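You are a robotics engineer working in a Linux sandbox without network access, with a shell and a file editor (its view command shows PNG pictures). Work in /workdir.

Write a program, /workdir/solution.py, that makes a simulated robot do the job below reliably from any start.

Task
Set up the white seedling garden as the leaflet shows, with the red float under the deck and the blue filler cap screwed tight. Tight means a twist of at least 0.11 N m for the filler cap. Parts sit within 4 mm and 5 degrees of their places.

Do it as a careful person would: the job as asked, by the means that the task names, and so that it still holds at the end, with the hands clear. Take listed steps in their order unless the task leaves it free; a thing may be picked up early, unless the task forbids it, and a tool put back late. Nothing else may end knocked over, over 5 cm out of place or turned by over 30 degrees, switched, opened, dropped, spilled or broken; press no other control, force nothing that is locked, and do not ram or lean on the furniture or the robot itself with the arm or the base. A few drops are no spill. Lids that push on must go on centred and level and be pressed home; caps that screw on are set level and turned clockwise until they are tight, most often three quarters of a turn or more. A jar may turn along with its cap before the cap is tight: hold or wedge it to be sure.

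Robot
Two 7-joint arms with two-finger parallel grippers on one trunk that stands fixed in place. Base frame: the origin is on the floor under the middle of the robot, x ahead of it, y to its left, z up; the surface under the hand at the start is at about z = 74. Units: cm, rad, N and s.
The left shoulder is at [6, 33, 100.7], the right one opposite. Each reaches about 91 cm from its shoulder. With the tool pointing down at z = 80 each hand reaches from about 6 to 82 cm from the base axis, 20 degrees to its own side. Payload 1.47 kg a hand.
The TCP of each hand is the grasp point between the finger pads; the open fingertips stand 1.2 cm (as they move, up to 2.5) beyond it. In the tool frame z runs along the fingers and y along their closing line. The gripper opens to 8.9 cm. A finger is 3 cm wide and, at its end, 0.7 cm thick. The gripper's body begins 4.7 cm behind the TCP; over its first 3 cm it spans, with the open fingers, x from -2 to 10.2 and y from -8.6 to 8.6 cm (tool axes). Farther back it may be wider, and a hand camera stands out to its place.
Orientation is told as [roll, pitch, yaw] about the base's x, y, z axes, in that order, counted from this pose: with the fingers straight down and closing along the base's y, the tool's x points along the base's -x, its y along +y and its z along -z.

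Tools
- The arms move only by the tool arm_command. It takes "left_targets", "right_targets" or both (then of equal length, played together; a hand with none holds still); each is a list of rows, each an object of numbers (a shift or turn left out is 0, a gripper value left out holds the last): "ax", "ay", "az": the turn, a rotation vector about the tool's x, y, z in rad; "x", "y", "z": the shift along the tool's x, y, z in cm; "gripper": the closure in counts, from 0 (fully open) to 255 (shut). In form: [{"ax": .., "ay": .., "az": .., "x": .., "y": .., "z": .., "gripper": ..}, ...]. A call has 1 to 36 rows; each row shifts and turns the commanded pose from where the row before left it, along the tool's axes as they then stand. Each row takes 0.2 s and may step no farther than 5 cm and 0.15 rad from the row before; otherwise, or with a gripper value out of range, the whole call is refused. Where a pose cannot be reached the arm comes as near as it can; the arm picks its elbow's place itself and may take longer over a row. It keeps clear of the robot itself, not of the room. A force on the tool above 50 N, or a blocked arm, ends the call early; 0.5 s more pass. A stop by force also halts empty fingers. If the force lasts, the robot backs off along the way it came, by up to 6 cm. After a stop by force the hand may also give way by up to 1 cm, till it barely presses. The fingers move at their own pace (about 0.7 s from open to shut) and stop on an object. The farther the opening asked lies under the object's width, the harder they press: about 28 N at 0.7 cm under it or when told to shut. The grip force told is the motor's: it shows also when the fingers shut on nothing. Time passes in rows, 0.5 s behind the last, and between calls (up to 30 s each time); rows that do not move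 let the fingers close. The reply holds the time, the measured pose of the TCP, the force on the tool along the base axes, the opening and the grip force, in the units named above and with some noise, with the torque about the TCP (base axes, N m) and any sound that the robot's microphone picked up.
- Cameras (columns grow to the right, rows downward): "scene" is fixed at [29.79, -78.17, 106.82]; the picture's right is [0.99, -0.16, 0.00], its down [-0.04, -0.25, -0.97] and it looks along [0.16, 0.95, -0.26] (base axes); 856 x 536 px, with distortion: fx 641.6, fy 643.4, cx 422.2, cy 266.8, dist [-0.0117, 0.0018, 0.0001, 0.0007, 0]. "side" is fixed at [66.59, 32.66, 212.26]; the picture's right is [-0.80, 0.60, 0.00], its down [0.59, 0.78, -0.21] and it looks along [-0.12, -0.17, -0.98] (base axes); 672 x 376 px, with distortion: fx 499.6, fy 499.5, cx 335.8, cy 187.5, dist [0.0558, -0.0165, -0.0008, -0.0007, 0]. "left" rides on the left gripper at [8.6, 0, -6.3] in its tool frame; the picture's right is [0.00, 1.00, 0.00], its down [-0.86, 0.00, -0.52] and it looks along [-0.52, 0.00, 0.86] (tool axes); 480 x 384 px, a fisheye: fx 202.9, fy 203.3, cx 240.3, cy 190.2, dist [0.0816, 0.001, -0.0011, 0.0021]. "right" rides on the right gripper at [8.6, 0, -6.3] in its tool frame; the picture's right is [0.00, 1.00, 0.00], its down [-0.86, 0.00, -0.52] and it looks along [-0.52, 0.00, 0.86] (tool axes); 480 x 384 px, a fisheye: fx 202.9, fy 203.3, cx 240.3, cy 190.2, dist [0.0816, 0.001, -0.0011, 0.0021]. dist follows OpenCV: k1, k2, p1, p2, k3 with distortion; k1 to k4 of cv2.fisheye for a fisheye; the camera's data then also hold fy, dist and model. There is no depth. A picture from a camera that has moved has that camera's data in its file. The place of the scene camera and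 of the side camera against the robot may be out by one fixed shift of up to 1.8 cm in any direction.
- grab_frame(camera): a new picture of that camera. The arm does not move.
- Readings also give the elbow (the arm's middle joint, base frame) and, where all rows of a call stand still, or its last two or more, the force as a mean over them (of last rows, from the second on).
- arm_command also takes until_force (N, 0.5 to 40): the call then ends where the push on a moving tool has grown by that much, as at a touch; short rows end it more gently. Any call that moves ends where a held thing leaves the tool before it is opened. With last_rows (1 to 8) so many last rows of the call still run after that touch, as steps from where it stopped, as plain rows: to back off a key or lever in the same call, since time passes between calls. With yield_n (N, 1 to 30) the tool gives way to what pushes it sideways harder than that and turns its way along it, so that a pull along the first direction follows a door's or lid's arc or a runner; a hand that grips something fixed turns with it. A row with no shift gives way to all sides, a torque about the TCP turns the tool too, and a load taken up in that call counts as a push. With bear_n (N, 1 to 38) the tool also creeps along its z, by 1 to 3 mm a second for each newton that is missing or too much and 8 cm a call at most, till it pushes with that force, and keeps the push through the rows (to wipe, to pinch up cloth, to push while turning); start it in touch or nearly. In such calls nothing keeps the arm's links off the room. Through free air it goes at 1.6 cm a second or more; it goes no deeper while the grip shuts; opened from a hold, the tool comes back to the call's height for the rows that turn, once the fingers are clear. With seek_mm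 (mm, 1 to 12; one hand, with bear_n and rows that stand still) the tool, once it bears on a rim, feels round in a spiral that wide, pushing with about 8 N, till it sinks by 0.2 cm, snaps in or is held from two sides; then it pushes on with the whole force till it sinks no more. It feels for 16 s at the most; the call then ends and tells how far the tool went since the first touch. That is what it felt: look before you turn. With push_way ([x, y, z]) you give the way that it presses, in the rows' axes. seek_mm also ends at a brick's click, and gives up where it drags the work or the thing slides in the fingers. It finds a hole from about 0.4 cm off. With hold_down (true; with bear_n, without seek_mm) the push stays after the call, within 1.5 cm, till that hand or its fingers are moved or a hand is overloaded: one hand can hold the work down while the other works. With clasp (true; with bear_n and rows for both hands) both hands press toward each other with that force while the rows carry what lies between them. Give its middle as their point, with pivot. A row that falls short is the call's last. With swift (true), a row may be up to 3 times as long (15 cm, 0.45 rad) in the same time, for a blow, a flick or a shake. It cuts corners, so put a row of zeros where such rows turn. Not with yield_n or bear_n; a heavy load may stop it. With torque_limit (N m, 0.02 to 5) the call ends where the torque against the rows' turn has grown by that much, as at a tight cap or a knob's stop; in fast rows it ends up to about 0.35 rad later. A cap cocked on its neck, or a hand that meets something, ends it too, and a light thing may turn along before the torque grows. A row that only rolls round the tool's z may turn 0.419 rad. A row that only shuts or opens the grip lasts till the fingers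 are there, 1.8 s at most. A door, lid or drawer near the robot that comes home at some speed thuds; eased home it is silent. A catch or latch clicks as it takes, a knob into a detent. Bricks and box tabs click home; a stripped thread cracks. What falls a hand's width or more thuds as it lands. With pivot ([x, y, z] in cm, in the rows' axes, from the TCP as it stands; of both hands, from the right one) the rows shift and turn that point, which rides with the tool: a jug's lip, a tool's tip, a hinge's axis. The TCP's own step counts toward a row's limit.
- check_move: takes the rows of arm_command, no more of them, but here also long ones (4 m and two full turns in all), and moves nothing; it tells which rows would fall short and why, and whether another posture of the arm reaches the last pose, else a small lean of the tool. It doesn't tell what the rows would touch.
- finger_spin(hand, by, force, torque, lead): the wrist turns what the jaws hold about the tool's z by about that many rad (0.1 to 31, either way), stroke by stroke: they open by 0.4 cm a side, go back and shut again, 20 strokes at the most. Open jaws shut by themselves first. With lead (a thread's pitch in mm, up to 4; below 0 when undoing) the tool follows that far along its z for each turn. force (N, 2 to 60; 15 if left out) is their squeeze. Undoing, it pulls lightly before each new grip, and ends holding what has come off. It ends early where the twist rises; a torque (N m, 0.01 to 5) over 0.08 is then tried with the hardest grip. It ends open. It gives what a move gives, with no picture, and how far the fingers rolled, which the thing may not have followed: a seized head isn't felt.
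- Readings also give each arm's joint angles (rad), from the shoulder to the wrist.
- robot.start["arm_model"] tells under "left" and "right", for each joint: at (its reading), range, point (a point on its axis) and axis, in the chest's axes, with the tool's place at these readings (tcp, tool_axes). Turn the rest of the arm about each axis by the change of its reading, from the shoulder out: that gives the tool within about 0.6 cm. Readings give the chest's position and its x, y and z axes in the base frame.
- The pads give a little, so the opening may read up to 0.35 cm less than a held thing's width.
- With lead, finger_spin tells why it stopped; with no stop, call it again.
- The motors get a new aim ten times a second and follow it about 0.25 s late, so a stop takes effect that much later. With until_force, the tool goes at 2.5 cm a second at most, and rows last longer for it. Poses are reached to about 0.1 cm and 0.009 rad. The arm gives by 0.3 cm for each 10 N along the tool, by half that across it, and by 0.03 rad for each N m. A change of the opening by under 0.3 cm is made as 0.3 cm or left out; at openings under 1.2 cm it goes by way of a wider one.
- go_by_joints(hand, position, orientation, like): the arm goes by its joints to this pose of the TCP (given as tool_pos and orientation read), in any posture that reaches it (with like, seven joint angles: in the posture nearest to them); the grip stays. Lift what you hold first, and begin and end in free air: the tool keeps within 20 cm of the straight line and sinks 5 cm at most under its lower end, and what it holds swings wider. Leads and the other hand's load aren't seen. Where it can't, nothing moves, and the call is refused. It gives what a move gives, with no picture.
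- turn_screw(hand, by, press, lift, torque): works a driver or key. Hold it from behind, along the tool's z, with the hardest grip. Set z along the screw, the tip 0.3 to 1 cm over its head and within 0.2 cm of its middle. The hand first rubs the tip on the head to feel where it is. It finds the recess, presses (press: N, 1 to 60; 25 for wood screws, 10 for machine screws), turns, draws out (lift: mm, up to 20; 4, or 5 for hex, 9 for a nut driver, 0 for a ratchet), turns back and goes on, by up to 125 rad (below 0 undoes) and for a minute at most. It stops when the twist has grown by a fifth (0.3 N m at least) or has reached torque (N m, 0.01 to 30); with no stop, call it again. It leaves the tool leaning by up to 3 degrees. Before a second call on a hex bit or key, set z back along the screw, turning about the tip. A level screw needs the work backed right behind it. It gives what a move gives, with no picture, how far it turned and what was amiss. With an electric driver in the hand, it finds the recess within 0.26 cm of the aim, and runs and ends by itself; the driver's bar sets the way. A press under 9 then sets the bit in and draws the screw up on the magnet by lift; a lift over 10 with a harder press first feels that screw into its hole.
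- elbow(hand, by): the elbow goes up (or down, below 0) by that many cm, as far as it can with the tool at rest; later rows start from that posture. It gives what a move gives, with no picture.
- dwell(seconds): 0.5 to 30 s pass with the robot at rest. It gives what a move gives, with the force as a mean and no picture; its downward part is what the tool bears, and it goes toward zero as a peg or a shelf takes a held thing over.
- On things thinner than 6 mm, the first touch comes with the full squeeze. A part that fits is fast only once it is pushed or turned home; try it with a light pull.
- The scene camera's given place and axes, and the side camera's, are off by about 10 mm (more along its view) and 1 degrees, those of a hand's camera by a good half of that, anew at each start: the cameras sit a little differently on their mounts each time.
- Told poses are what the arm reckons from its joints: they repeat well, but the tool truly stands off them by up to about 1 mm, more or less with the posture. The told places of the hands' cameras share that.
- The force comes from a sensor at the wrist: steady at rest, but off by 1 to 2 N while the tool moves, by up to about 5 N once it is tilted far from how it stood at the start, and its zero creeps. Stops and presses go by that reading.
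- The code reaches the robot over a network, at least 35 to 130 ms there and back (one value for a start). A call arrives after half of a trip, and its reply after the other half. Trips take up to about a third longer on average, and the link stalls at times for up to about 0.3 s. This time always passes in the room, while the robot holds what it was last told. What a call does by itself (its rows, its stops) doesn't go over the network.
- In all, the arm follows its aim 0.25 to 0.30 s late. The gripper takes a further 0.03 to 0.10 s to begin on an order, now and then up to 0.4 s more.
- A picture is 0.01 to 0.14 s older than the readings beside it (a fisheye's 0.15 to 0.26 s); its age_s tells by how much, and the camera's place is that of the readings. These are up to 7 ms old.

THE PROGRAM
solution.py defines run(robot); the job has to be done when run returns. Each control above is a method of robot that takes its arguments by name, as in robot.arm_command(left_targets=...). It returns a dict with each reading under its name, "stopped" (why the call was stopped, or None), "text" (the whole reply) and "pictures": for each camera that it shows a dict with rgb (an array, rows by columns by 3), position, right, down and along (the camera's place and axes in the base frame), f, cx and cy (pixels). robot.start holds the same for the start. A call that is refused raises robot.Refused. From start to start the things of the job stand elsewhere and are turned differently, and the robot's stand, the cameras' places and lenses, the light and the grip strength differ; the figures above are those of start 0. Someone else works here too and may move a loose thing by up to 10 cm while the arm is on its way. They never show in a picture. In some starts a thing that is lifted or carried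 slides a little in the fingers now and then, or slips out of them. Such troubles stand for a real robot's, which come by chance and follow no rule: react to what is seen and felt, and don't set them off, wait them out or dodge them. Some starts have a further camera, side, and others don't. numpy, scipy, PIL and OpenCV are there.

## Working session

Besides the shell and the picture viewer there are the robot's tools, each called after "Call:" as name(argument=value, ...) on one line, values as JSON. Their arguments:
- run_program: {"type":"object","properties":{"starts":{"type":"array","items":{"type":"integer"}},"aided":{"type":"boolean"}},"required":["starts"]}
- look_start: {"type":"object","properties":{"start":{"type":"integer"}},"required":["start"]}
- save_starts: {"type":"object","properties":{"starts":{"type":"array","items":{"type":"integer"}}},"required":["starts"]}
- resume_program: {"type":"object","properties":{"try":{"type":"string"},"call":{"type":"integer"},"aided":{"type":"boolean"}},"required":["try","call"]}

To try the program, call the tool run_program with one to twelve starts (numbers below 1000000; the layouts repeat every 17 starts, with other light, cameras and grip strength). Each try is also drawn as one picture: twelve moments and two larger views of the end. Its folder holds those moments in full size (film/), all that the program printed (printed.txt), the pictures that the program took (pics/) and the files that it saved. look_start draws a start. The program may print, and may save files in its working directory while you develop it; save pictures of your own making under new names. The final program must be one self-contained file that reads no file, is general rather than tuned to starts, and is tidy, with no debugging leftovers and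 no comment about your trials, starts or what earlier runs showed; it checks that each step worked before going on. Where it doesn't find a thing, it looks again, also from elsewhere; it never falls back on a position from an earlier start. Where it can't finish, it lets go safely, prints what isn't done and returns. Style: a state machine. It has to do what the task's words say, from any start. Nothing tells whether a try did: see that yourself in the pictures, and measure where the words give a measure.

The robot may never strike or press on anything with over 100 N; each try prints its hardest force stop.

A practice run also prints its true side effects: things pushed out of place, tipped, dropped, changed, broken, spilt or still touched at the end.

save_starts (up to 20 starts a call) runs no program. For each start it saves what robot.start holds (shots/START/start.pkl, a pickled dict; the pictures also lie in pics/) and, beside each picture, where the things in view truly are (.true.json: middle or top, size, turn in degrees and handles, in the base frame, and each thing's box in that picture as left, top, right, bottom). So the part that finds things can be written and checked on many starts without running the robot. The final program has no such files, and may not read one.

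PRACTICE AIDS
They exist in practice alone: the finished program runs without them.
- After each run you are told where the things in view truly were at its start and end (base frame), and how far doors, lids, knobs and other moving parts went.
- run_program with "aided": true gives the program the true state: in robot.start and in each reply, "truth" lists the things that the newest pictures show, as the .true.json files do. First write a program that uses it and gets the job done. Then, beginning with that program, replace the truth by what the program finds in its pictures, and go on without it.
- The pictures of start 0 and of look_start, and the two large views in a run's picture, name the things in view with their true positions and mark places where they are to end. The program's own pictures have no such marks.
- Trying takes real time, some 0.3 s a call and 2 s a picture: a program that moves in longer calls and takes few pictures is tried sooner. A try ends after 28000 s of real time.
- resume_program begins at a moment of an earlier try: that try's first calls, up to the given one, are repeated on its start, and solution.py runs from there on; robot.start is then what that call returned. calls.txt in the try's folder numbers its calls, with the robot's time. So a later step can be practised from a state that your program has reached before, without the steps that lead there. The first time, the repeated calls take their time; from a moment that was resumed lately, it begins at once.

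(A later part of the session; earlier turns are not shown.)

```bash
cd /workdir && cat src/d_parts.py src/e_arm.py
```

```text
# ---------------------------------------------------------------- the parts

# Colours as log(red / green), log(green / blue) and 0.3 log(brightness), less the table's.
COLOURS = {
    "white": (-0.23, -0.28, 0.1), "slate": (-0.37, -0.25, -0.14), "black": (-0.17, -0.24, -0.45),
    "brown": (0.13, 0.15, -0.42), "clear": (-0.17, -0.2, 0.07), "red": (1.0, -0.12, -0.17),
    "blue": (-0.7, -0.84, -0.05), "green": (-0.57, 0.38, -0.12), "purple": (0.1, -0.75, -0.15),
    "yellow": (0.0, 1.15, -0.08)}

# The fingertips reach down to point and close over width, starting from opening. At yaw 0
# they close along the part's y.
Grip = namedtuple("Grip", "point yaw width opening")
# A kind looks the same in so many places in one turn about its z; ROUND stands for any turn.
Kind = namedtuple("Kind", "name solids edges places grips", defaults=(1, ()))
ROUND = 24

HOLE_XS, HOLE_Y, RAIL_Y = (-6.8, 0.0, 6.8), 1.2, -3.8
STEM_X, NECK_X, SOCKET_X = -12.2, 12.2, 16.3
PLATE, RAIL_TOP, NECK_TOP, RIM, SOCKET_TOP = 0.4, 1.9, 2.2, 7.05, 6.5

TANK = Kind(
    "tank",
    [block(30, 11, RIM, RIM, colour="white"), peg(1.6, 0.5, 2.0, STEM_X, HOLE_Y)]
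    + [block(30, 0.35, 0, RIM, y=y) for y in (-5.33, 5.33)]
    + [block(0.35, 11, 0, RIM, x) for x in (-14.83, 14.83)]
    + [peg(1.37, 0, SOCKET_TOP, x) for x in (-SOCKET_X, SOCKET_X)],
    [prism("white", oblong(30, 11, corner=0.4), 0, RIM),
     prism("slate", circle(1.6, STEM_X, HOLE_Y, 24), 0.5, 2.0, spacing=0.2)]
    + [prism("white", circle(1.37, x, 0, 24), 0, SOCKET_TOP) for x in (-SOCKET_X, SOCKET_X)]
    + [painted("black", circle(0.74, x, 0, 20), SOCKET_TOP) for x in (-SOCKET_X, SOCKET_X)])

DECK = Kind(
    "deck",
    [block(29.3, 10.3, 0, PLATE, colour="slate"), block(18.6, 1.4, PLATE, RAIL_TOP, y=RAIL_Y),
     peg(1.45, PLATE, NECK_TOP, NECK_X, HOLE_Y)],
    [prism("slate", oblong(29.3, 10.3), 0, PLATE),
     prism("slate", circle(0.7, STEM_X, HOLE_Y, 16), 0, PLATE, hole=True),
     painted("black", circle(1.05, NECK_X, HOLE_Y, 24), NECK_TOP)]
    + [prism("slate", circle(2.15, x, HOLE_Y), 0, PLATE, hole=True) for x in HOLE_XS]
    + [painted("black", oblong(2.55, 0.6, x, RAIL_Y), RAIL_TOP) for x in HOLE_XS],
    grips=[Grip((x, RAIL_Y, PLATE + 0.25), yaw, 1.4, 3.6) for x in (0, -3.4, 3.4)
           for yaw in (0, np.pi)])

FLOAT = Kind(
    "float", [peg(1.2, 0, 1.75, colour="red"), peg(0.3, 1.75, 8.1, colour="red")],
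    [lathe("red", [(1.2, 0), (1.2, 1.75)]), lathe("red", [(0.3, 1.75), (0.3, 8.1)], spacing=0.25)],
    ROUND, [Grip((0, 0, 5.9), 0, 0.6, 2.6)])

CAP = Kind(
    "cap", [peg(1.76, 0, 1.77, colour="blue")], [lathe("blue", [(1.76, 0), (1.76, 1.77)])],
    ROUND, [Grip((0, 0, 0.3), 0, 3.5, 5.2)])

CUP = Kind(
    "net cup",
    [peg(1.75, 0, 3.7, colour="black"), peg(2.55, 3.7, 4.0, colour="black"), peg(2.12, 4.0, 5.0)],
    [lathe("black", [(1.45, 0), (2.0, 3.7)]), lathe("black", [(2.55, 3.7), (2.55, 4.0)]),
     lathe("black", [(2.12, 4.0), (2.12, 5.0)])],
    ROUND, [Grip((0, 0, 3.1), 0, 5.1, 6.6)])

PLUG = Kind(
    "plug", [peg(1.45, 0, 3.5, colour="brown"), peg(1.65, 3.5, 5.2, colour="brown"),
             peg(1.0, 5.8, 6.6, colour="green")],
    [lathe("brown", [(1.25, 0), (1.65, 5.2)])], ROUND, [Grip((0, 0, 3.6), 0, 3.3, 4.9)])

DOME = Kind(
    "dome", [peg(2.5, 0, 4.5, colour="clear")],
    [lathe("clear", [(2.5, 0), (2.5, 4.2), (2.25, 4.5)])], ROUND, [Grip((0, 0, 1.8), 0, 5.0, 6.6)])

MARKERS = [Kind(
    colour + " marker", [block(2.4, 0.3, 0, 2.0), block(2.4, 0.3, 2.0, 4.6, colour=colour)],
    [prism(colour, oblong(2.4, 0.3), 0, 4.6, spacing=0.2)], 2,
    [Grip((0, 0, 2.6), np.pi / 2, 2.4, 3.8)]) for colour in ("green", "purple", "yellow")]

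POST = Kind(
    "post", [peg(0.7, 0, 17)], [lathe(None, [(0.7, 0), (0.7, 17)])],
    ROUND, [Grip((0, 0, 13.5), 0, 1.4, 3.2)])

BAR = Kind(
    "lamp bar",
    [block(36.4, 4.2, 1.7, 2.75, colour="white")]
    + [peg(1.8, 0, 1.7, x) for x in (-SOCKET_X, SOCKET_X)],
    [prism("white", oblong(36.4, 4.2, corner=1.9), 1.7, 2.75)]
    + [prism("slate", circle(1.8, x, 0, 24), 0, 1.7) for x in (-SOCKET_X, SOCKET_X)],
    2, [Grip((0, 0, 1.0), 0, 4.2, 5.8)])

# The rack's y runs from its markers to its posts.
RACK_MARKERS, RACK_POSTS = (0.0, 5.0, -5.0), ((-2.75, 11.7), (2.75, 11.7))
RACK = Kind("rack", [block(9.5, 23, 0, 1.2, y=2.5), block(10.5, 4.5, 0, 4.0, y=11.7)]
            + [block(4.6, 1.4, 1.2, 2.7, y=y) for y in RACK_MARKERS], [])

# A leaflet leans back, toward its stand's y.
STAND = Kind("leaflet", [block(42.3, 7, 0, 1, y=3.8, colour="white"), block(40, 13, 0, 4, y=10)], [])
SHEET = Kind("sheet", [block(42.3, 0.6, 0, 30.2, y=0.3)],
             [prism("white", oblong(42.3, 0.6, y=0.3), 0, 30.2, spacing=0.8)])
SHEET_ON_STAND = pose(rotation=turn((-0.49, 0, 0)))


class Thing:
    """Something in the room. It rides on its base, a thing or a hand, if it has one."""

    def __init__(self, kind, frame=np.eye(4), base=None):
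        self.kind, self.name = kind, kind.name
        self.base, self.riders, self.local = None, [], frame
        self.mount(base, frame)

    @property
    def frame(self):
        return self.base.frame @ self.local if self.base else self.local

    @frame.setter
    def frame(self, frame):
        self.local = inverse(self.base.frame) @ frame if self.base else frame

    def mount(self, base, local=None):
        """Let it ride on another base, or on none, where it is or at the given place on it."""
        frame = self.frame
        if self.base:
            self.base.riders.remove(self)
        if base:
            base.riders.append(self)
        self.base = base
        self.frame = frame
        if local is not None:
            self.local = local

    def group(self):
        """The thing and all that rides on it."""
        return [self] + [thing for rider in self.riders for thing in rider.group()]

    def solids(self, origin=np.eye(4)):
        """The solids of its group, as seen from the given frame."""
        return [solid for thing in self.group()
                for solid in placed(inverse(origin) @ thing.frame, thing.kind.solids)]


def loaded_rack():
    rack = Thing(RACK)
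    for kind, y in zip(MARKERS, RACK_MARKERS):
        Thing(kind, pose((0, y, 1.2)), rack)
    for x, y in RACK_POSTS:
        Thing(POST, pose((x, y, 1.0)), rack)
    return rack


def leaflet():
    return Thing(SHEET, SHEET_ON_STAND, Thing(STAND)).base


# ---------------------------------------------------------------- the arms' geometry

FULL_OPENING = 8.9
ARM_MARGIN, HAND_MARGIN = 1.5, 0.2
ELBOW_OFFSETS = (0.0, -6.0, 6.0, -12.0, 12.0, -19.0, 19.0)


def fingertip(opening):
    """How far the fingertips stand beyond the TCP."""
    return np.sqrt(5.5 ** 2 - (opening / 2 - 0.9) ** 2) - 3.0


def finger_beads(opening):
    """Spheres (x, y, z, radius) for the fingers and their knuckles, in the tool frame."""
    tip, y = fingertip(opening), opening / 2
    rows = [(x, y + 0.35, tip - z, 0.4) for x in (-1.1, -0.4, 0.4, 1.1) for z in (0.35, 1.1)]
    rows += [(x, y + 0.7, tip - z, 0.75) for x in (-0.75, 0.75) for z in (2.2, 3.3, 4.4)]
    rows += [(0, y + 1.7, tip - 5.6, 1.5), (0, 4.0 + 0.72 * y, tip - 7.2, 1.6)]
    return np.vstack([rows, np.multiply(rows, (1, -1, 1, 1))])


PALM_BEADS = np.array(
    [(0, y, -7.1, 2.7) for y in (-2.9, 0, 2.9)] + [(0, y, -10.8, 3.2) for y in (-2.3, 2.3)]
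    + [(0, y, -15, 3.9) for y in (-1.5, 1.5)]
    + [(-3.8, 0, -9.7, 2.7), (9.3, 0, -8.1, 2.4), (6.8, 0, -10, 1.1), (4.8, 0, -11.3, 1.1)])


class Arm:
    """The kinematics and bulk of one arm, for many postures at once."""

    def __init__(self, start, side):
        model = start["arm_model"][side]
        chest = pose(start["chest position"], np.transpose(start["chest axes"]))
        self.sign = 1 if side == "left" else -1
        self.zero, self.limits = np.array(model["at"]), np.array(model["range"])
        self.points = carry(chest, model["point"])
        self.axes = unit(np.array(model["axis"]) @ chest[:3, :3].T)
        self.tip = chest @ pose(model["tcp"], turn(turn_of(np.transpose(model["tool_axes"]))))
        self.twists = np.zeros((7, 4, 4))
        self.twists[:, :3, :3] = np.cross(np.eye(3), self.axes[:, None])
        self.twists[:, :3, 3] = np.cross(self.points, self.axes)
        self.shoulder = shoulder = self.points[0]
        elbow, wrist = self.points[3], self.points[4]
        _, back, down, out, rear, across, _ = self.axes * self.sign
        self.bulk = [
            (0, shoulder - 6.5 * back, 5.5), (1, shoulder - 10 * down - 6.5 * back, 5.5),
            (1, shoulder - 19 * down, 5.0), (2, elbow - 3 * out, 5.0),
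            (2, elbow - 3 * out + 7 * down, 5.0), (3, elbow + 7.5 * out, 5.0),
            (3, wrist + 27 * rear + 7.5 * out, 4.5), (3, wrist + 27 * rear, 4.5),
            (3, wrist + 17 * rear, 4.3), (4, wrist + 7 * rear + 6 * across, 4.0),
            (4, wrist + 5.5 * across, 4.5), (4, wrist - 1.5 * across, 4.5),
            (6, carry(self.tip, (0, 0, -26)), 4.3), (6, carry(self.tip, (0, 0, -19)), 4.3)]

    def links(self, joints):
        """How each link has moved from the model's posture."""
        angles = (joints - self.zero)[..., None, None]
        links = np.eye(4) + np.sin(angles) * self.twists
        links += (1 - np.cos(angles)) * (self.twists @ self.twists)
        for k in range(1, 7):
            links[:, k] = links[:, k - 1] @ links[:, k]
        return links

    def tools(self, joints):
        return self.links(joints)[:, 6] @ self.tip

    def spheres(self, joints, hand):
        """The centres and radii of the arm's spheres, followed by those of the hand."""
        links = self.links(joints)
        centres = [links[:, k, :3, :3] @ centre + links[:, k, :3, 3] for k, centre, _ in self.bulk]
        tools = links[:, 6] @ self.tip
        held = hand[:, :3] @ tools[:, :3, :3].swapaxes(1, 2) + tools[:, None, :3, 3]
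        radii = np.r_[[radius + ARM_MARGIN for _, _, radius in self.bulk], hand[:, 3] + HAND_MARGIN]
        return np.concatenate([np.stack(centres, axis=1), held], axis=1), radii

    def seeds(self, goals):
        """Elbow-up postures that point toward the goals."""
        away = goals[:, :3, 3] - 24.7 * goals[:, :3, 2] - self.shoulder
        bearing = np.arctan2(away[:, 1], away[:, 0])
        reach = np.clip((norm(away) - 35) / 35, 0, 1)
        joints = np.tile([0.0, -0.4, 0.0, 2.2, 0.0, 1.3, 0.1], (len(goals), 1))
        joints[:, 0] = -self.sign * bearing
        return joints + reach[:, None] * np.array([0, 1.4, 0, -1.5, 0, -0.2, 0])

    def solve(self, goals, joints, offsets=None):
        """Postures that reach the goals from the given ones, and which of them do.

        With offsets, the elbow is drawn that far sideways out of the arm's upright plane.
        """
        joints = np.array(joints, float)
        sideways = unit(np.cross(UP, goals[:, :3, 3] - 24.7 * goals[:, :3, 2] - self.shoulder))
        for count in range(10 if offsets is None else 22):
            links = self.links(joints)
            tools = links[:, 6] @ self.tip
            axes = np.einsum("nkij,kj->nki", links[..., :3, :3], self.axes)
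            points = np.einsum("nkij,kj->nki", links[..., :3, :3], self.points) + links[..., :3, 3]
            sine = np.cross(tools[:, :3, :3], goals[:, :3, :3], axis=1).sum(axis=2) / 2
            cosine = (np.sum(tools[:, :3, :3] * goals[:, :3, :3], axis=(1, 2)) - 1) / 2
            error = np.zeros((len(goals), 7))
            slope = np.zeros((len(goals), 7, 7))
            error[:, :3] = (goals - tools)[:, :3, 3] / 30
            error[:, 3:6] = unit(sine) * np.arctan2(norm(sine), cosine)[:, None]
            slope[..., :3] = np.cross(axes, tools[:, None, :3, 3] - points) / 30
            slope[..., 3:6] = axes
            if offsets is not None and count < 15:
                swing = np.cross(axes[:, :3], points[:, 3:4] - points[:, :3])
                slope[:, :3, 6] = np.einsum("nki,ni->nk", swing, sideways) / 120
                error[:, 6] = (offsets - np.sum((points[:, 3] - self.shoulder) * sideways, 1)) / 120
            damping = (2e-4 + 0.03 * norm(error[:, :6]))[:, None, None] * np.eye(7)
            step = np.linalg.solve(slope @ slope.swapaxes(1, 2) + damping, slope @ error[..., None])
            joints += step[..., 0] / np.maximum(1, np.abs(step[:, :6]).max(axis=1) / 0.5)
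        if offsets is not None:
            joints[:, 6] = wrap(joints[:, 6])
        return joints, (norm(error[:, :6]) < 2e-3) & (self.slack(joints) > 0.12)

    def slack(self, joints):
        """How far the postures are from a joint's limit or from a straight elbow."""
        room = np.minimum(joints - self.limits[:, 0], self.limits[:, 1] - joints)
        return np.minimum(room.min(axis=1), joints[:, 3] - 0.58)
```

```bash
cd /workdir && cat src/f_sight.py
```

```text
# ---------------------------------------------------------------- seeing

CELL = 0.5
GRID = np.stack(np.meshgrid(np.arange(15, 105, CELL), np.arange(-75, 75, CELL), indexing="ij"), -1)
DRAWS = np.random.default_rng(0).uniform(-2, 2, (1500, 12))

# share: how much of the edges that should show was found; count: how many points that is.
Match = namedtuple("Match", "frame share count correction spread")


def tint(colours):
    red, green, blue = np.moveaxis(np.log(np.maximum(colours, 0) + 6), -1, 0)
    return np.stack([red - green, green - blue, 0.1 * (red + green + blue)], axis=-1)


class View:
    """A picture from a hand's fisheye camera."""

    def __init__(self, hand, picture):
        self.hand = hand
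        axes = np.transpose([picture["right"], picture["down"], picture["along"]])
        self.told = pose(picture["position"], turn(turn_of(axes)))
        self.focus = np.array([picture["f"], picture["fy"]])
        self.centre = np.array([picture["cx"], picture["cy"]])
        self.lens = np.r_[picture["dist"][::-1], 1.0]
        self.colours = cv2.GaussianBlur(picture["rgb"].astype(np.float32), (0, 0), 0.6)
        self.free = np.zeros(self.colours.shape[:2], np.uint8)
        cv2.circle(self.free, self.centre.astype(int), 228, 1, -1)
        self.free[:6] = self.free[325:] = 0
        fingers = finger_beads(hand.opening)
        centres = carry(hand.frame, fingers[:, :3])
        sizes = self.focus[0] * (fingers[:, 3] + hand.doubt) / norm(centres - self.camera[:3, 3])
        for pixel, size in zip(self.project(centres), sizes):
            cv2.circle(self.free, pixel.astype(int), int(1.15 * size), 0, -1)

    @property
    def camera(self):
        return self.told @ self.hand.correction

    def project(self, points, camera=None):
        camera = self.camera if camera is None else camera
        local = (points - camera[:3, 3]) @ camera[:3, :3]
        angle = np.arctan2(norm(local[..., :2]), local[..., 2])
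        bent = angle * np.polyval(self.lens, angle ** 2)
        return self.centre + self.focus * unit(local[..., :2]) * bent[..., None]

    def sample(self, pixels):
        return cv2.remap(self.colours, pixels.astype(np.float32), None, cv2.INTER_CUBIC)

    def shows(self, points, scenery):
        """Which points are in the picture and hidden neither by the hand nor by the scenery."""
        pixels = np.clip(self.project(points), 0, np.subtract(self.free.shape[::-1], 1)).astype(int)
        shown = self.free[pixels[..., 1], pixels[..., 0]] > 0
        if scenery and shown.any():
            shown[shown] = ~scenery.hide(self.camera[:3, 3], points[shown])
        return shown

    def plan(self, grid, z, scenery=None):
        """The tints seen at a level grid of points, and which of the points show."""
        points = np.dstack([grid, np.full(grid.shape[:2], z)])
        return tint(self.sample(self.project(points))) - self.hand.wood, self.shows(points, scenery)

    def edge_profiles(self, points, tangents, outward, colours, reach):
        """Scan across expected edges, in half pixels: their normals, where edges are, how sure."""
        pixels = self.project(points)
        along = unit(self.project(points + 0.01 * tangents) - pixels)
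        normals = along[:, ::-1] * (1, -1)
        leaving = np.sum(normals * (self.project(points + 0.01 * outward) - pixels), axis=1)
        normals *= np.where(leaving < 0, -1, 1)[:, None]
        steps = np.arange(-2 * reach - 4, 2 * reach + 5) / 2
        lines = pixels[:, None] + steps[:, None] * normals[:, None]
        profile = sum(self.sample(lines + k * along[:, None]) for k in (-1, 0, 1)) / 3
        contrast = norm(profile[:, 2:] - profile[:, :-2])
        before, peak, after = contrast[:, 2:-4], contrast[:, 3:-3], contrast[:, 4:-2]
        tints = tint(profile) - self.hand.wood
        unlike = norm(tints - colours[:, None])
        step = np.where(np.isnan(unlike[:, :1]), 0.7 * norm(tints[:, 8:] - tints[:, :-8]),
                        unlike[:, 8:] - unlike[:, :-8])
        sure = np.clip(step / 0.08 - 0.3, 0, 1) * np.clip(peak / 4 - 0.3, 0, 1)
        sure *= ((peak >= before) & (peak > after)) * (0.6 + 0.4 * np.tanh(peak / 15))
        places = steps[4:-4] + 0.25 * (before - after) / np.minimum(before - 2 * peak + after, -1e-6)
        return normals, places, sure


def visible_edges(thing, view, scenery, alone):
    """Points, tangents, outward ways and colours of the edges that a view should show."""
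    rows = []
    for part in [thing] if alone else thing.group():
        frame = part.frame
        for edges in part.kind.edges:
            points, tangents, outward = edges.seen_from(carry(inverse(frame), view.camera[:3, 3]))
            colours = np.tile(COLOURS.get(edges.colour, (np.nan,) * 3), (len(points), 1))
            rows.append(np.c_[carry(frame, points), tangents @ frame[:3, :3].T,
                              outward @ frame[:3, :3].T, colours])
    rows = np.vstack(rows)
    return np.hsplit(rows[view.shows(rows[:, :3], scenery)], 4)


def scan(thing, views, others, pivot, spread, widest, alone):
    """Edge profiles in all views, with how each point would shift for each unknown."""
    scenery = Bodies(others + thing.solids())
    found = []
    for view in views:
        points, *rest = visible_edges(thing, view, scenery, alone)
        if len(points) < 8:
            continue
        normals, places, sure = view.edge_profiles(points, *rest, widest)
        pixels, slopes = view.project(points), []
        for column in spread.T * 0.01:
            moved = carry(pivot @ nudge(column[:6]) @ inverse(pivot), points)
            shifted = view.project(moved, view.camera @ nudge(column[6:]))
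            slopes.append(np.sum((shifted - pixels) * normals, axis=1) / 0.01)
        found.append((np.transpose(slopes), places, sure))
    return [np.vstack(column) for column in zip(*found)]


def vote(slopes, sure):
    """The values of the unknowns, out of many drawn, that bring most points near an edge."""
    some = slice(None, None, 1 + len(slopes) // 400)
    slopes, best = slopes[some], np.zeros(slopes.shape[1])
    for scale, width in ((1.0, 3.0), (0.25, 1.5)):
        heat = ndimage.grey_dilation(sure[some], structure=-0.3 * (np.arange(-6, 7)[None] / width) ** 2)
        heat = np.pad(np.maximum(heat, 0), ((0, 0), (1, 1)))
        draws = np.vstack([best, best + scale * DRAWS[:, :len(best)]])
        index = np.clip(np.rint(2 * draws @ slopes.T) + heat.shape[1] // 2, 0, heat.shape[1] - 1)
        scores = heat[np.arange(len(slopes)), index.astype(int)].mean(axis=1)
        best = draws[np.argmax(scores - 0.004 * np.sum(draws ** 2, axis=1))]
    return best


def fit(thing, views, others, spread, pivot=None, alone=False):
    """Fit the edges of a thing, and of its riders, to the views. Nothing is changed.

    spread tells how far the thing may be off: six amounts for shifts and turns in the pivot
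    frame, or a matrix whose columns also hold six for the camera's mount. others are solids
    that may hide it.
    """
    if np.ndim(spread) == 1:
        spread = np.eye(12, 6)[:, np.flatnonzero(spread)] * np.extract(spread, spread)
    pivot = thing.frame if pivot is None else pivot
    frame, hand = thing.frame, views[0].hand
    correction, total = hand.correction, np.zeros(spread.shape[1])
    match = Match(frame, 0.0, 0, correction, spread)
    for round_ in range(3):
        scanned = scan(thing, views, others, pivot, spread, 4 if round_ else 24, alone)
        if not scanned:
            break
        slopes, places, sure = scanned
        change = np.zeros_like(total) if round_ else vote(slopes, sure)
        for width in (2.0, 1.5, 1.0, 0.8):
            misses = places - (slopes @ change)[:, None]
            nearest = np.argmax(sure * np.exp(-0.5 * (misses / (1.5 * width)) ** 2), axis=1)[:, None]
            miss, trust = (np.take_along_axis(a, nearest, 1)[:, 0] for a in (misses, sure))
            weights = trust / (1 + (miss / width) ** 2) ** 2
            firmness = slopes.T @ (slopes * weights[:, None]) + np.eye(len(total))
            change += np.linalg.solve(firmness, slopes.T @ (weights * miss) - total - change)
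        total += change
        shift = spread @ total
        thing.frame = pivot @ nudge(shift[:6]) @ inverse(pivot) @ frame
        hand.correction = correction @ nudge(shift[6:])
        hits = np.minimum(trust / 0.5, 1) * np.exp(-0.5 * miss ** 2)
        match = Match(thing.frame, hits.mean(), hits.sum(), hand.correction,
                      spread @ np.linalg.cholesky(np.linalg.inv(firmness)))
    thing.frame, hand.correction = frame, correction
    return match


def likeness(views, grid, z, colour, scenery):
    """How much each point of a level grid looks like the colour, over all views that show it."""
    total, count = 0.0, 0.3
    for view in views:
        tints, shown = view.plan(grid, z, scenery)
        like = 1 - norm(tints - COLOURS[colour]) / norm(np.array(COLOURS[colour]))
        total, count = total + shown * np.clip(like, 0, 0.7) / 0.7, count + shown
    return (total / count).astype(np.float32)


def spot(thing, views, others, rest, area):
    """Frames at which the colours in the views suggest the thing, resting in the given way."""
    (x0, x1), (y0, y1) = area
    rows, columns = (np.flatnonzero((axis >= low) & (axis <= high)) for axis, low, high
                     in ((GRID[:, 0, 0], x0, x1), (GRID[0, :, 1], y0, y1)))
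    grid, scenery = GRID[np.ix_(rows, columns)], Bodies(others) if others else None
    marks = placed(rest, [solid for solid in thing.solids(thing.frame) if solid.colour])
    plans = [likeness(views, grid, mark.frame[2, 3], mark.colour, scenery) for mark in marks]
    size = int(max(norm(mark.frame[:2, 3]) + norm(mark.half) for mark in marks) / CELL) + 6
    window = np.stack(np.mgrid[-size:size + 1, -size:size + 1], axis=-1) * CELL
    places = thing.kind.places if rest[2, 2] ** 2 > 0.9 else 1
    yaws = np.arange(0, 2 * np.pi / places, 0.3 if size < 16 or places == ROUND else 0.1)
    scores = np.zeros((len(yaws),) + grid.shape[:2], np.float32)
    for score, yaw in zip(scores, yaws):
        for mark, plan in zip(placed(upright(0, 0, 0, yaw), marks), plans):
            gap = Bodies([mark]).distance(np.dstack([window, np.full(window.shape[:2], mark.frame[2, 3])]))
            inside, band = gap < 0.2, (gap > 0.5) & (gap < 2.0)
            kernel = (inside / inside.sum() - band / band.sum()) / len(marks)
            score += cv2.filter2D(plan, -1, kernel, borderType=cv2.BORDER_REFLECT)
    near = (max(1, len(yaws) // 4), 7, 7)
    peaks = np.argwhere((scores == ndimage.maximum_filter(scores, near, mode="wrap")) & (scores > 0.08))
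    peaks = peaks[np.argsort(-scores[tuple(peaks.T)])][:200]
    return [(upright(*grid[i, j], 0, yaws[k]) @ rest, scores[k, i, j]) for k, i, j in peaks]
```

```bash
cd /workdir && cat src/g_hand.py src/h_room.py
```

```text
# ---------------------------------------------------------------- moving a hand

CAMERA_SPOT, CAMERA_LEAN = np.array([8.65, 0.0, -6.3]), 0.544
GRIP_COUNTS = ((0.0, 0.6, 1.2, 2.6, 4.68, 6.81, 8.89), (255, 240, 220, 180, 120, 60, 0))
CLUTTER = block(200, 300, 0, TABLE + 8.5, x=115)


def rows_between(start, goal, step=4.0):
    """The rows of arm_command that lead straight from one pose to another."""
    spin = turn_of(inverse(start) @ goal)
    shift = start[:3, :3].T @ (goal - start)[:3, 3]
    count = int(max(1, np.ceil(norm(shift) / step), np.ceil(norm(spin) / 0.13)))
    values = [np.r_[turn(-spin * k / count) @ shift, spin] / count for k in range(count)]
    return [dict(zip(("x", "y", "z", "ax", "ay", "az"), row.tolist())) for row in values]


class Hand:
    """One arm with its gripper and camera."""

    def __init__(self, room, side):
        self.room, self.side, self.riders = room, side, []
        self.arm = Arm(room.readings, side)
        self.correction, self.doubt, self.wood = np.eye(4), 0.8, np.zeros(3)

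    def reading(self, name):
        return np.array(self.room.readings[f"{self.side}_{name}"], float)

    @property
    def frame(self):
        rotation = Rotation.from_euler("xyz", self.reading("orientation")).as_matrix()
        return pose(self.reading("tool_pos"), rotation @ TOOL_DOWN)

    @property
    def joints(self):
        return self.reading("joint angles")

    @property
    def opening(self):
        return float(self.reading("gripper_width"))

    def beads(self, opening=None):
        return np.vstack([PALM_BEADS, finger_beads(self.opening if opening is None else opening)])

    def solids(self):
        centres, radii = self.arm.spheres(self.joints[None], self.beads()[::2])
        return [peg(r, z - r, z + r, x, y) for (x, y, z), r in zip(centres[0], radii)]

    # Planning

    def gaps(self, joints, obstacles, spheres):
        """How far each sphere of the arm and hand keeps from the obstacles, in each posture."""
        centres, radii = self.arm.spheres(joints, spheres)
        gaps = obstacles.distance(centres) - radii
        own = len(self.arm.bulk)
        trunk = Bodies([peg(9, 0, self.arm.shoulder[2] + 6, *self.arm.shoulder[:2])])
        gaps[:, own:] = np.minimum(gaps[:, own:], trunk.distance(centres[:, own:]) - radii[own:])
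        return gaps

    def postures(self, strokes, obstacles, spheres):
        """For each stroke, a row of tool poses, the cost and first posture of its best way."""
        strokes, ways = np.asarray(strokes), len(ELBOW_OFFSETS)
        goals, offsets = np.repeat(strokes, ways, axis=0), np.tile(ELBOW_OFFSETS, len(strokes))
        wrists = goals[..., :3, 3] - 24.7 * goals[..., :3, 2]
        alive = np.flatnonzero((norm(wrists - self.arm.shoulder) < 72.5).all(axis=1))
        costs, first = 0.02 * np.abs(offsets), self.arm.seeds(goals[:, 0])
        joints, own = first[alive], len(self.arm.bulk)
        for k in range(goals.shape[1]):
            if not len(alive):
                break
            joints, good = self.arm.solve(goals[alive, k], joints, None if k else offsets[alive])
            if not k:
                first[alive] = joints
                costs[alive] += 0.04 * np.abs(joints - self.joints).sum(axis=1)
            gaps = self.gaps(joints, obstacles, spheres)
            cramped = np.maximum(1 - gaps[:, :own].min(axis=1) / 4, 0) ** 2
            cramped += np.maximum(1 - gaps[:, own:].min(axis=1) / 1.0, 0) ** 2
            cramped += np.maximum(1 - self.arm.slack(joints) / 0.5, 0) ** 2
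            cramped += np.maximum(1 - np.abs(joints[:, 5]) / 0.4, 0) ** 2
            costs[alive] += 3 * cramped / goals.shape[1]
            good &= gaps.min(axis=1) > 0
            alive, joints = alive[good], joints[good]
        costs[np.setdiff1d(np.arange(len(costs)), alive)] = np.inf
        best = np.argmin(costs.reshape(-1, ways), axis=1) + ways * np.arange(len(strokes))
        return costs[best], first[best]

    def lifted(self, joints):
        """Postures with the tool raised, and drawn in a little where the arm is stretched."""
        tool = self.arm.tools(joints[None])[0]
        inward = (self.arm.shoulder - tool[:3, 3]) * (1, 1, 0)
        inward = unit(inward) * np.clip((norm(inward) - 55) / 40, 0, 0.4)
        found = []
        for height in (4, 8, 13, 19, 26):
            goal = pose(height * (UP + inward * (height > 4))) @ tool
            (joints,), (good,) = self.arm.solve(goal[None], joints[None])
            found += [joints] * bool(good)
        return found

    def detours(self, start, goal):
        """High postures between two others, with the elbow in all its places."""
        middle = self.arm.tools((start + goal)[None] / 2)[0]
        spots = [(*middle[:2, 3], middle[2, 3] + 8), (42, 20 * self.arm.sign, TABLE + 40)]
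        tools = np.repeat([pose(spot, middle[:3, :3]) for spot in spots], len(ELBOW_OFFSETS), 0)
        joints, _ = self.arm.solve(tools, self.arm.seeds(tools), np.tile(ELBOW_OFFSETS, 2))
        joints[:, 6] = (start[6] + goal[6]) / 2
        return joints[self.arm.slack(joints) > 0.12]

    def route(self, goal):
        """The postures to pass on the way to a goal posture."""
        start, spheres = self.joints, self.beads()
        for load in self.riders:
            spheres = np.vstack([spheres, beads(load.solids(self.frame))])
        solids = self.room.obstacles(self)
        near, wide = Bodies(solids), Bodies(solids + [CLUTTER])
        ends = self.gaps(np.array([start, goal]), near, spheres)
        wanted = np.r_[np.zeros(len(self.arm.bulk)), np.full(len(spheres), 1.5)]
        sides = [[start] + self.lifted(start), [goal] + self.lifted(goal), self.detours(start, goal)]
        nodes = np.vstack(sides)
        side = np.repeat([0, 1, 2], [len(postures) for postures in sides])
        spans = np.abs(nodes[:, None] - nodes) @ np.array([1, 1, 1, 1, 0.5, 0.5, 0.2])
        lengths, last, passed = spans + 0.3, len(sides[0]), set()

        def passable(a, b):
            shares = np.linspace(0, 1, 4 + int(spans[a, b] / 0.04))[:, None]
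            joints = nodes[a] + shares * (nodes[b] - nodes[a])
            path = self.arm.tools(joints)[:, :3, 3]
            if (norm(path - path[0] - shares * (path[-1] - path[0])).max() > 15
                    or path[:, 2].min() < min(path[0, 2], path[-1, 2]) - 3.5):
                return False
            local = side[a] == side[b] < 2 or (norm((path - path[0])[:, :2]).max() < 4 and spans[a, b] < 0.3)
            allowed = np.min([wanted] + [ends[k] - 0.3 for k in {side[a], side[b]} - {2}
                                         if local or {a, b} & {0, last}], axis=0)
            return (self.gaps(joints, near if local else wide, spheres) > allowed).all()

        while True:
            _, before = dijkstra(lengths, indices=last, return_predecessors=True)
            chain = [0]
            while chain[-1] not in (last, -9999):
                chain.append(before[chain[-1]])
            if chain[-1] != last:
                raise Setback(f"the {self.side} arm has no clear way")
            for a, b in zip(chain, chain[1:]):
                if (a, b) not in passed and not passable(a, b):
                    lengths[a, b] = lengths[b, a] = np.inf
                    break
                passed.add((a, b))
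            else:
                return nodes[chain[1:]]

    # Acting

    def travel(self, goal):
        """Go to a posture through free air."""
        for joints in self.route(goal):
            tool = self.arm.tools(joints[None])[0]
            angles = Rotation.from_matrix(tool[:3, :3] @ TOOL_DOWN).as_euler("xyz")
            stopped = self.room.call("go_by_joints", hand=self.side, position=tool[:3, 3].tolist(),
                                     orientation=angles.tolist(), like=joints.tolist())
            if stopped:
                raise Setback(f"the {self.side} arm was stopped: {stopped}")

    def command(self, rows, **options):
        return self.room.call("arm_command", **{self.side + "_targets": rows}, **options)

    def shift(self, goal, step=4.0, **options):
        """Move the tool straight to a pose; tells why it stopped short, if it did."""
        return self.command(rows_between(self.frame, goal, step), **options)

    def settle(self, goal, within=0.03):
        """Work the joints' slack out until the tool is at the pose."""
        for _ in range(4):
            miss = inverse(self.frame) @ goal
            if norm(miss[:3, 3]) + 10 * norm(turn_of(miss)) < 2 * within or self.shift(goal):
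                return

    def set_opening(self, opening):
        self.command([{"gripper": int(round(np.interp(opening, *GRIP_COUNTS)))}])

    def picture(self):
        self.room.call("dwell", seconds=0.5)
        return View(self, self.room.robot.grab_frame(camera=self.side)["pictures"][self.side])

    def look_at(self, point, distance, bearings, slants=(0.55, 0.3, 0.75)):
        """Take a picture of a point from the best of the given bearings."""
        tools = []
        for bearing in bearings:
            for slant in slants:
                rotation = turn(bearing * UP) @ turn((0, CAMERA_LEAN - slant, 0)) @ TOOL_DOWN
                sight = rotation @ (-np.sin(CAMERA_LEAN), 0, np.cos(CAMERA_LEAN))
                tools.append([pose(point - distance * sight - rotation @ CAMERA_SPOT, rotation)])
        obstacles = Bodies(self.room.obstacles(self) + [CLUTTER])
        costs, joints = self.postures(tools, obstacles, self.beads() + (0, 0, 0, 1.5))
        costs += np.tile(0.2 * np.arange(len(slants)), len(bearings))
        if np.isinf(costs.min()):
            raise Setback(f"the {self.side} camera can't be brought to look at {point.round()}")
        self.travel(joints[np.argmin(costs)])
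        return self.picture()


# ---------------------------------------------------------------- the room as it is known

WALL_BEHIND_EDGE = 3.0
STANDING = pose((0, 0, TABLE))
FOUND = 0.4
# Room kept free for tall things until they have been found.
UNSURVEYED = [block(200, 300, 0, TABLE + 20, x=125), block(200, 300, 0, TABLE + 28, x=168)]


def with_mount(shift, share=1.0):
    """The spread of a standing thing's place together with that of a camera's mount."""
    return np.diag([shift, shift, 0, 0, 0, 0.06 * shift] + [0.4 * share] * 3
                   + [0.01 * share] * 3)[:, [0, 1, 5, 6, 7, 8, 9, 10, 11]]


class Room:
    """The robot, its latest readings and the things that it has found."""

    def __init__(self, robot):
        self.robot, self.readings = robot, robot.start
        self.left, self.right = self.hands = [Hand(self, side) for side in HANDS]
        self.things, self.unknown, self.top = [], UNSURVEYED, None
        self.views = [View(hand, robot.start["pictures"][hand.side]) for hand in self.hands]
        for view in self.views:
            tints, shown = view.plan(GRID[50:130:2, 50:240:2], TABLE)
            wooden = shown & (norm(tints[..., :2] - (0.27, 0.38)) < 0.2)
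            view.hand.wood = np.median(tints[wooden], axis=0)
        self.find_table(self.views[:1])

    def call(self, control, **arguments):
        """Use one of the robot's controls; tells why it was stopped, if it was."""
        self.readings = getattr(self.robot, control)(**arguments)
        return self.readings["stopped"]

    def scenery(self, but=()):
        """The solids of all known things but the given ones."""
        return [solid for thing in self.things if thing not in but
                for solid in placed(thing.frame, thing.kind.solids)]

    def obstacles(self, hand, but=()):
        """All that the hand and its load must keep clear of."""
        other, = set(self.hands) - {hand}
        room = [block(400, 400, 0, TABLE), block(400, 100, 0, 300, y=self.wall + 50)]
        return room + self.unknown + other.solids() + self.scenery([*but, *hand.riders])

    def find_table(self, views):
        """Find the table top's extent, where the wood's colour ends; the wall is at its left."""
        wooden = shown = 0
        for view in views:
            tints, seen = view.plan(GRID, TABLE)
            wooden += seen & (norm(tints[..., :2]) < 0.17) & (tints[..., 2] > -0.2)
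            shown += seen
        evidence = wooden - 0.4 * shown
        left = 200 + np.argmax(np.cumsum(evidence[60:120, 200:].sum(axis=0)))
        depth = np.cumsum(evidence[:, left - 40:left - 4].sum(axis=1))
        front, back = np.argmin(depth[:80]), np.argmax(depth)
        self.top = np.array([GRID[[front, back], 0, 0], GRID[0, [0, left], 1]])

    @property
    def wall(self):
        return self.top[1, 1] + WALL_BEHIND_EDGE

    def measure(self, thing, views, spread, **options):
        """Fit a thing to the views, and move it there if it is found."""
        match = fit(thing, views, self.scenery(thing.group()), spread, **options)
        found = match.share > FOUND and match.count > 15
        if found:
            thing.frame = match.frame
        self.report(thing, match)
        return found

    def report(self, thing, match):
        pass

    def find(self, thing, views, area=None, rests=(STANDING,), tries=5):
        """The matches, best first, for places where a thing like this one seems to be."""
        others, frame = self.scenery(thing.group()), thing.frame
        taken, matches = Bodies(others + [block(1, 1, 0, 1)]), []
        doubt = 0.5 if thing.kind.places == ROUND else 1.0
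        for rest in rests:
            spots = spot(thing, views, others, rest, self.top if area is None else area)
            free = (spot_ for spot_ in spots if taken.distance(carry(
                spot_[0], beads(thing.solids(thing.frame))[:, :3])).min() > 0.2)
            for thing.frame, score in islice(free, tries):
                spread = (doubt, doubt, 0, 0, 0, 0.06 * (thing.kind.places < ROUND or rest[2, 2] < 0.9))
                match = fit(thing, views, others, np.array(spread), pivot=pose(thing.frame[:3, 3]))
                if match.share > FOUND and match.count > 30:
                    matches.append((match.share * score ** 0.3, match))
        thing.frame = frame
        return [match for _, match in sorted(matches, key=lambda pair: -pair[0])]

    def add(self, make, views, count=1, **options):
        """Find up to so many things of a sort, and take them into the room."""
        added = []
        for match in self.find(make(), views, tries=4 + 2 * count, **options):
            if len(added) < count:
                thing = make()
                thing.frame = match.frame
                if not self.things or Bodies(self.scenery()).distance(beads(thing.solids())[:, :3]).min() > 0.2:
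                    self.report(thing, match)
                    self.things += thing.group()
                    added.append(thing)
        return added

    def orient(self, thing, views, spread):
        """Settle which way round a nearly symmetrical thing stands."""
        matches = []
        for thing.frame in (thing.frame, thing.frame @ upright(0, 0, 0, np.pi)):
            matches.append(fit(thing, views, self.scenery([thing]), spread))
        thing.frame = max(matches, key=lambda match: match.share).frame

    def calibrate(self, hand, deck, views, deck_doubt):
        """Find how the hand's camera truly sits, from views of the deck from several sides."""
        views = [view for view in views if view.hand is hand]
        spread = with_mount(deck_doubt)
        for batch in [[view] for view in views] + [views]:
            if batch is views:
                spread = with_mount(0.1, 0.3)
            match = fit(deck, batch, self.scenery([deck]), spread)
            if match.share > 0.6:
                deck.frame, hand.correction, spread = match.frame, match.correction, match.spread
        self.report(deck, match)
        if match.share < 0.6:
            raise Setback(f"the {hand.side} camera's pictures of the deck don't agree")
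        hand.doubt = 0.2

    def rest(self, hand):
        """Take the hand out of the other's way."""
        y = min(32, self.wall - 22) if hand is self.left else -46
        if norm(hand.frame[:3, 3] - (30, y, 114)) > 2:
            tools = [[upright(30, y, 114, yaw) @ pose(rotation=TOOL_DOWN)] for yaw in range(6)]
            costs, joints = hand.postures(tools, Bodies(self.obstacles(hand)), hand.beads())
            hand.travel(joints[np.argmin(costs)])
```

```bash
cd /workdir && cat dev/log.py dev/survey.py fake.py off.py t1.py lib.py mont.py
```

```text
import pickle, os, traceback
np.set_printoptions(precision=2, suppress=True, linewidth=170)
LOG = []
_trace = open('trace.txt', 'w')
def note(*a): print(*a, file=_trace, flush=True)
_view_init = View.__init__
def _logged(self, hand, picture):
    _view_init(self, hand, picture)
    self.number = len(LOG)
    LOG.append((hand.side, {k: v for k, v in hand.room.readings.items() if k not in ('pictures', 'text')}, dict(picture)))
View.__init__ = _logged
_call = Room.call
def _told(self, control, **a):
    t = self.readings['time_s']; s = _call(self, control, **a); r = self.readings
    side = a.get('hand') or ('left' if 'left_targets' in a else 'right')
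    if control == 'go_by_joints':
        note(f"  go {side} {np.array(a['position'])} q {np.array(r[side+'_joint angles'])} dq {np.abs(np.array(r[side+'_joint angles'])-a['like']).max():.2f} dp {norm(np.array(r[side+'_tool_pos'])-a['position']):.2f} {r['time_s']-t:.1f}s {s or ''}")
    elif control != 'dwell':
        o = {k: v for k, v in a.items() if not k.endswith('targets')}
        note(f"  {control[:6]} {side} {o or ''} -> {r[side+'_tool_pos']} F {r[side+'_wrist_force']} T {r[side+'_torque']} w {r[side+'_gripper_width']} g {r[side+'_grip_force']} el {np.array(r[side+'_elbow'])[1]} {r['time_s']-t:.1f}s {s or ''} {[(k, r[k]) for k in r if 'sound' in k or 'heard' in k] or ''}")
    return s
Room.call = _told
def dump(): pickle.dump(LOG, open('log.pkl', 'wb'))

def run(robot):
    room = Room(robot)
    try:
        room.find_wall(room.views[:1]); print('wall', room.wall, room.left.wood, room.right.wood)
        for b in (0, -1.57, 3.14):
            room.right.look_at(np.array([58, -22, TABLE]), 44, [b, b - .3, b + .3])
        room.rest(room.right)
        for b in (0, 1.57, 3.14):
            room.left.look_at(np.array([58, 24, TABLE]), 44, [b, b - .3, b + .3])
        room.rest(room.left)
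    except Exception:
        traceback.print_exc()
    dump()
"""kinematic stand-in for the robot"""
import pickle, numpy as np
class Fake:
    class Refused(Exception): pass
    def __init__(s,n,ns):
        s.start=pickle.load(open(f'shots/{n}/start.pkl','rb')); s.r=dict(s.start); s.ns=ns; s.arms={h:ns['Arm'](s.start,h) for h in('left','right')}
    def setq(s,h,q):
        ns=s.ns; T=s.arms[h].tools(np.array([q]))[0]; s.r=dict(s.r)
        s.r[h+'_joint angles']=list(q); s.r[h+'_tool_pos']=T[:3,3].round(2).tolist(); s.r[h+'_orientation']=ns['Rotation'].from_matrix(T[:3,:3]@ns['TOOL_DOWN']).as_euler('xyz').tolist(); s.r['stopped']=None
    def go_by_joints(s,hand,position,orientation,like): s.setq(hand,like); return s.r
    def dwell(s,seconds): s.r['stopped']=None; return s.r
    def grab_frame(s,camera): return {'pictures':s.start['pictures']}
    def arm_command(s,**k):
        ns=s.ns; h='left' if 'left_targets' in k else 'right'; q=np.array([s.r[h+'_joint angles']]); T=s.arms[h].tools(q)[0]
        for row in k[h+'_targets']:
            T=T@ns['nudge']([row.get(a,0) for a in('x','y','z','ax','ay','az')]); q,ok=s.arms[h].solve(T[None],q); s.setq(h,q[0])
            if 'gripper' in row: s.r[h+'_gripper_width']=float(np.interp(row['gripper'],ns['GRIP_COUNTS'][1][::-1],ns['GRIP_COUNTS'][0][::-1]))
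        return s.r
import glob,pickle,json,sys
for f in sorted(glob.glob('/workdir/src/*.py')): exec(compile(open(f).read(),f,'exec'))
import lib
np.set_printoptions(precision=2,suppress=True,linewidth=170)
def truth(n):
    n%=17; T={}
    for k in (n,n+17,n+34):
        for f in glob.glob(f'/workdir/shots/{k}/pics/*.true.json'):
            for t in json.load(open(f))['things']: T[(t['name'],tuple(np.round(t['centre'])))]=t
    return list(T.values())
class Stub:
    class Refused(Exception): pass
def replay(folder):
    L=pickle.load(open(folder+'/log.pkl','rb')); r=Stub(); r.start={**L[0][1],'pictures':{L[0][0]:L[0][2],L[1][0]:L[1][2]}}
    room=Room(r); V=[]
    for e in L:
        side,rd,p=e[:3]
        room.readings=rd; h=room.left if side=='left' else room.right
        v=View(h,p); v.pic=p; v.rd=rd; v.extra=e[3:] ; V.append(v)
    return room,V
def libcam(v):
    c=v.camera; return lib.Cam({**v.pic,'position':c[:3,3],'right':c[:3,0],'down':c[:3,1],'along':c[:3,2]})
def overlay(v,things,P,half,size=450,others=(),gain=1.4,dots=True):
    im,vc=lib.zoom(libcam(v),P,half,size,gain); im=im.copy()
    for t in things:
        p=visible_edges(t,v,Bodies(list(others)+t.solids()),False)[0]
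        for u in vc.proj(p):
            if np.all(abs(u)<5000) and dots: cv2.circle(im,(int(round(u[0]*16)),int(round(u[1]*16))),12,(255,0,255),-1,cv2.LINE_AA,4)
    return im
def xyy(f): return np.r_[f[:2,3],np.degrees(yaw_of(f))]
from off import *
def prep(n,run='007'):
    room,V=replay(glob.glob(f'runs/*_start{n}')[0])
    deck=Thing(DECK); deck.frame=spot(deck,V,[],STANDING,((20,80),(-40,40)))[0][0]
    room.orient(deck,V[2:3],with_mount(1)); room.things.append(deck)
    room.calibrate(room.right,deck,V,1); room.calibrate(room.left,deck,V,.1); room.find_table([v for v in V if v.hand is room.left])
    return room,V
if __name__=='__main__':
  for n in map(int,sys.argv[1:]):
    room,V=prep(n); T=truth(n); t0=time.time(); o=f'{n} {room.top.ravel()}'
    M=[]; room.report=lambda t,m:M.append(m)
    for name,make,cnt in [('',lambda:Thing(BAR),1),('garden tank',lambda:Thing(TANK),1),('kale marker',loaded_rack,1),('',leaflet,2),('level float',lambda:Thing(FLOAT),1),('',lambda:Thing(CAP),1),('net cup',lambda:Thing(CUP),3),('seedling plug',lambda:Thing(PLUG),3),('clear dome',lambda:Thing(DOME),3)]:
        M.clear(); A=room.add(make,V,cnt); tr=[x['centre'][:2] for x in T if x['name']==name]; o+=' '+make().name[:4]
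        for t,m in zip(A,M):
            if t.kind is TANK: room.orient(t,V,np.array([.3,.3,0,0,0,.02])); o+=f" {np.degrees(yaw_of(t.frame)):.0f}"
            e=min([norm(m.frame[:2,3]-np.array(c)) for c in tr]+[99])
            if e>.5 or m.share<.55: o+=f" {m.share:.2f}"+(f"[{e:.2f}]" if e<2 else f"{xyy(m.frame)[:2+(t.kind.places<ROUND)].round(0).astype(int).tolist()}".replace(' ',''))
        if len(A)<cnt: o+=' MISSING'
    print(o,round(time.time()-t0))
import numpy as np, cv2, pickle, json, glob
from scipy.spatial.transform import Rotation as Rot
R0=np.diag([-1.,1.,-1.])
def ori2R(o): return Rot.from_euler('xyz',o).as_matrix()@R0
def R2ori(R): return Rot.from_matrix(R@R0).as_euler('xyz')
class Cam:
    def __init__(s,p):
        s.p=np.array(p['position'],float); M=np.array([p['right'],p['down'],p['along']],float)
        u,_,vt=np.linalg.svd(M); s.R=u@vt
        s.f=p['f']; s.fy=p.get('fy',p['f']); s.cx=p['cx']; s.cy=p['cy']; s.d=np.array(p.get('dist',[0]*5),float); s.fish=p.get('model')=='fisheye'; s.rgb=p.get('rgb')
        s.K=np.array([[s.f,0,s.cx],[0,s.fy,s.cy],[0,0,1]])
    def proj(s,P):
        P=np.asarray(P,float); q=(P-s.p)@s.R.T
        if s.fish:
            r=np.hypot(q[...,0],q[...,1])+1e-12; t=np.arctan2(r,q[...,2]); t2=t*t
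            k=t*(1+t2*(s.d[0]+t2*(s.d[1]+t2*(s.d[2]+t2*s.d[3]))))/r
            return np.stack([s.cx+s.f*k*q[...,0],s.cy+s.fy*k*q[...,1]],-1)
        x=q[...,0]/q[...,2]; y=q[...,1]/q[...,2]; r2=x*x+y*y; k=1+r2*(s.d[0]+r2*(s.d[1]+r2*s.d[4]))
        xd=x*k+2*s.d[2]*x*y+s.d[3]*(r2+2*x*x); yd=y*k+s.d[2]*(r2+2*y*y)+2*s.d[3]*x*y
        return np.stack([s.cx+s.f*xd,s.cy+s.fy*yd],-1)
    def ray(s,uv):
        uv=np.asarray(uv,float); sh=uv.shape[:-1]
        if s.fish:
            x=(uv[...,0]-s.cx)/s.f; y=(uv[...,1]-s.cy)/s.fy; td=np.hypot(x,y)+1e-12; t=td.copy()
            for _ in range(12):
                t2=t*t; t=td/(1+t2*(s.d[0]+t2*(s.d[1]+t2*(s.d[2]+t2*s.d[3]))))
            q=np.stack([np.sin(t)*x/td,np.sin(t)*y/td,np.cos(t)],-1)
        else:
            n=cv2.undistortPoints(uv.reshape(-1,1,2),s.K,s.d).reshape(*sh,2); q=np.concatenate([n,np.ones(sh+(1,))],-1); q/=np.linalg.norm(q,axis=-1,keepdims=True)
        return q@s.R
    def onz(s,uv,z):
        r=s.ray(uv); t=(z-s.p[2])/r[...,2]; return s.p+r*np.asarray(t)[...,None]
def loadcam(png):
    p=json.load(open(png[:-4]+'.json')); p['rgb']=cv2.imread(png)[...,::-1].copy(); return Cam(p)
def plane_view(cam,o,u,v,w,h,res):
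    a,b=np.meshgrid((np.arange(int(w*res))+.5)/res,(np.arange(int(h*res))+.5)/res)
    P=np.asarray(o)+a[...,None]*np.asarray(u)+b[...,None]*np.asarray(v)
    uv=cam.proj(P).astype(np.float32)
    return cv2.remap(cam.rgb,uv[...,0],uv[...,1],cv2.INTER_CUBIC)
def save(n,rgb): cv2.imwrite(n,np.ascontiguousarray(rgb[...,::-1]))
def tri(cams,uvs):
    A=np.zeros((3,3));b=np.zeros(3)
    for c,uv in zip(cams,uvs):
        r=c.ray(uv); M=np.eye(3)-np.outer(r,r); A+=M; b+=M@c.p
    return np.linalg.solve(A,b)
def zoom(cam,P,half,size=600,gain=1.5,up=(0,0,1)):
    """virtual pinhole view centred on P; half = half width in cm at P. returns image, virtual Cam"""
    d=np.asarray(P,float)-cam.p; r=np.linalg.norm(d); d/=r
    up=np.array(up,float)
    if abs(d@up)>0.97: up=np.array([1.,0,0])
    x=np.cross(d,up); x/=np.linalg.norm(x); y=np.cross(d,x)
    f=size/2*r/half
    v=Cam(dict(position=cam.p,right=x,down=y,along=d,f=f,cx=size/2-.5,cy=size/2-.5))
    u,w=np.meshgrid(np.arange(size)-v.cx,np.arange(size)-v.cy)
    Q=cam.p+d+u[...,None]/f*x+w[...,None]/f*y
    uv=cam.proj(Q).astype(np.float32)
    im=cv2.remap(cam.rgb,uv[...,0],uv[...,1],cv2.INTER_CUBIC)
    im=(255*np.clip(im/255.*gain,0,1)**0.7).astype(np.uint8); v.rgb=im
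    return im,v
def grid(ims,cols,out,labels=None):
    from mont import mont
    mont([np.ascontiguousarray(i[...,::-1]) for i in ims],cols,out,1.0,labels)
import sys, cv2, numpy as np
def mont(files, cols, out, scale=1.0, labels=None):
    ims=[]
    for i,f in enumerate(files):
        im=cv2.imread(f) if isinstance(f,str) else f
        if im is None: im=np.zeros_like(ims[0]) if ims else np.zeros((384,480,3),np.uint8)
        else: im=cv2.resize(im,None,fx=scale,fy=scale,interpolation=cv2.INTER_AREA if scale<1 else cv2.INTER_CUBIC)
        if labels: cv2.putText(im,str(labels[i]),(5,20),0,0.6,(0,255,255),2)
        ims.append(im)
    h=max(i.shape[0] for i in ims); w=max(i.shape[1] for i in ims)
    rows=(len(ims)+cols-1)//cols
    M=np.zeros((rows*h,cols*w,3),np.uint8)
    for k,im in enumerate(ims):
        M[(k//cols)*h:(k//cols)*h+im.shape[0],(k%cols)*w:(k%cols)*w+im.shape[1]]=im
    cv2.imwrite(out,M)
if __name__=='__main__':
    out=sys.argv[1]; cols=int(sys.argv[2]); sc=float(sys.argv[3]); fs=sys.argv[4:]
    mont(fs,cols,out,sc,[f.split('/')[-1][:-4] for f in fs])
```

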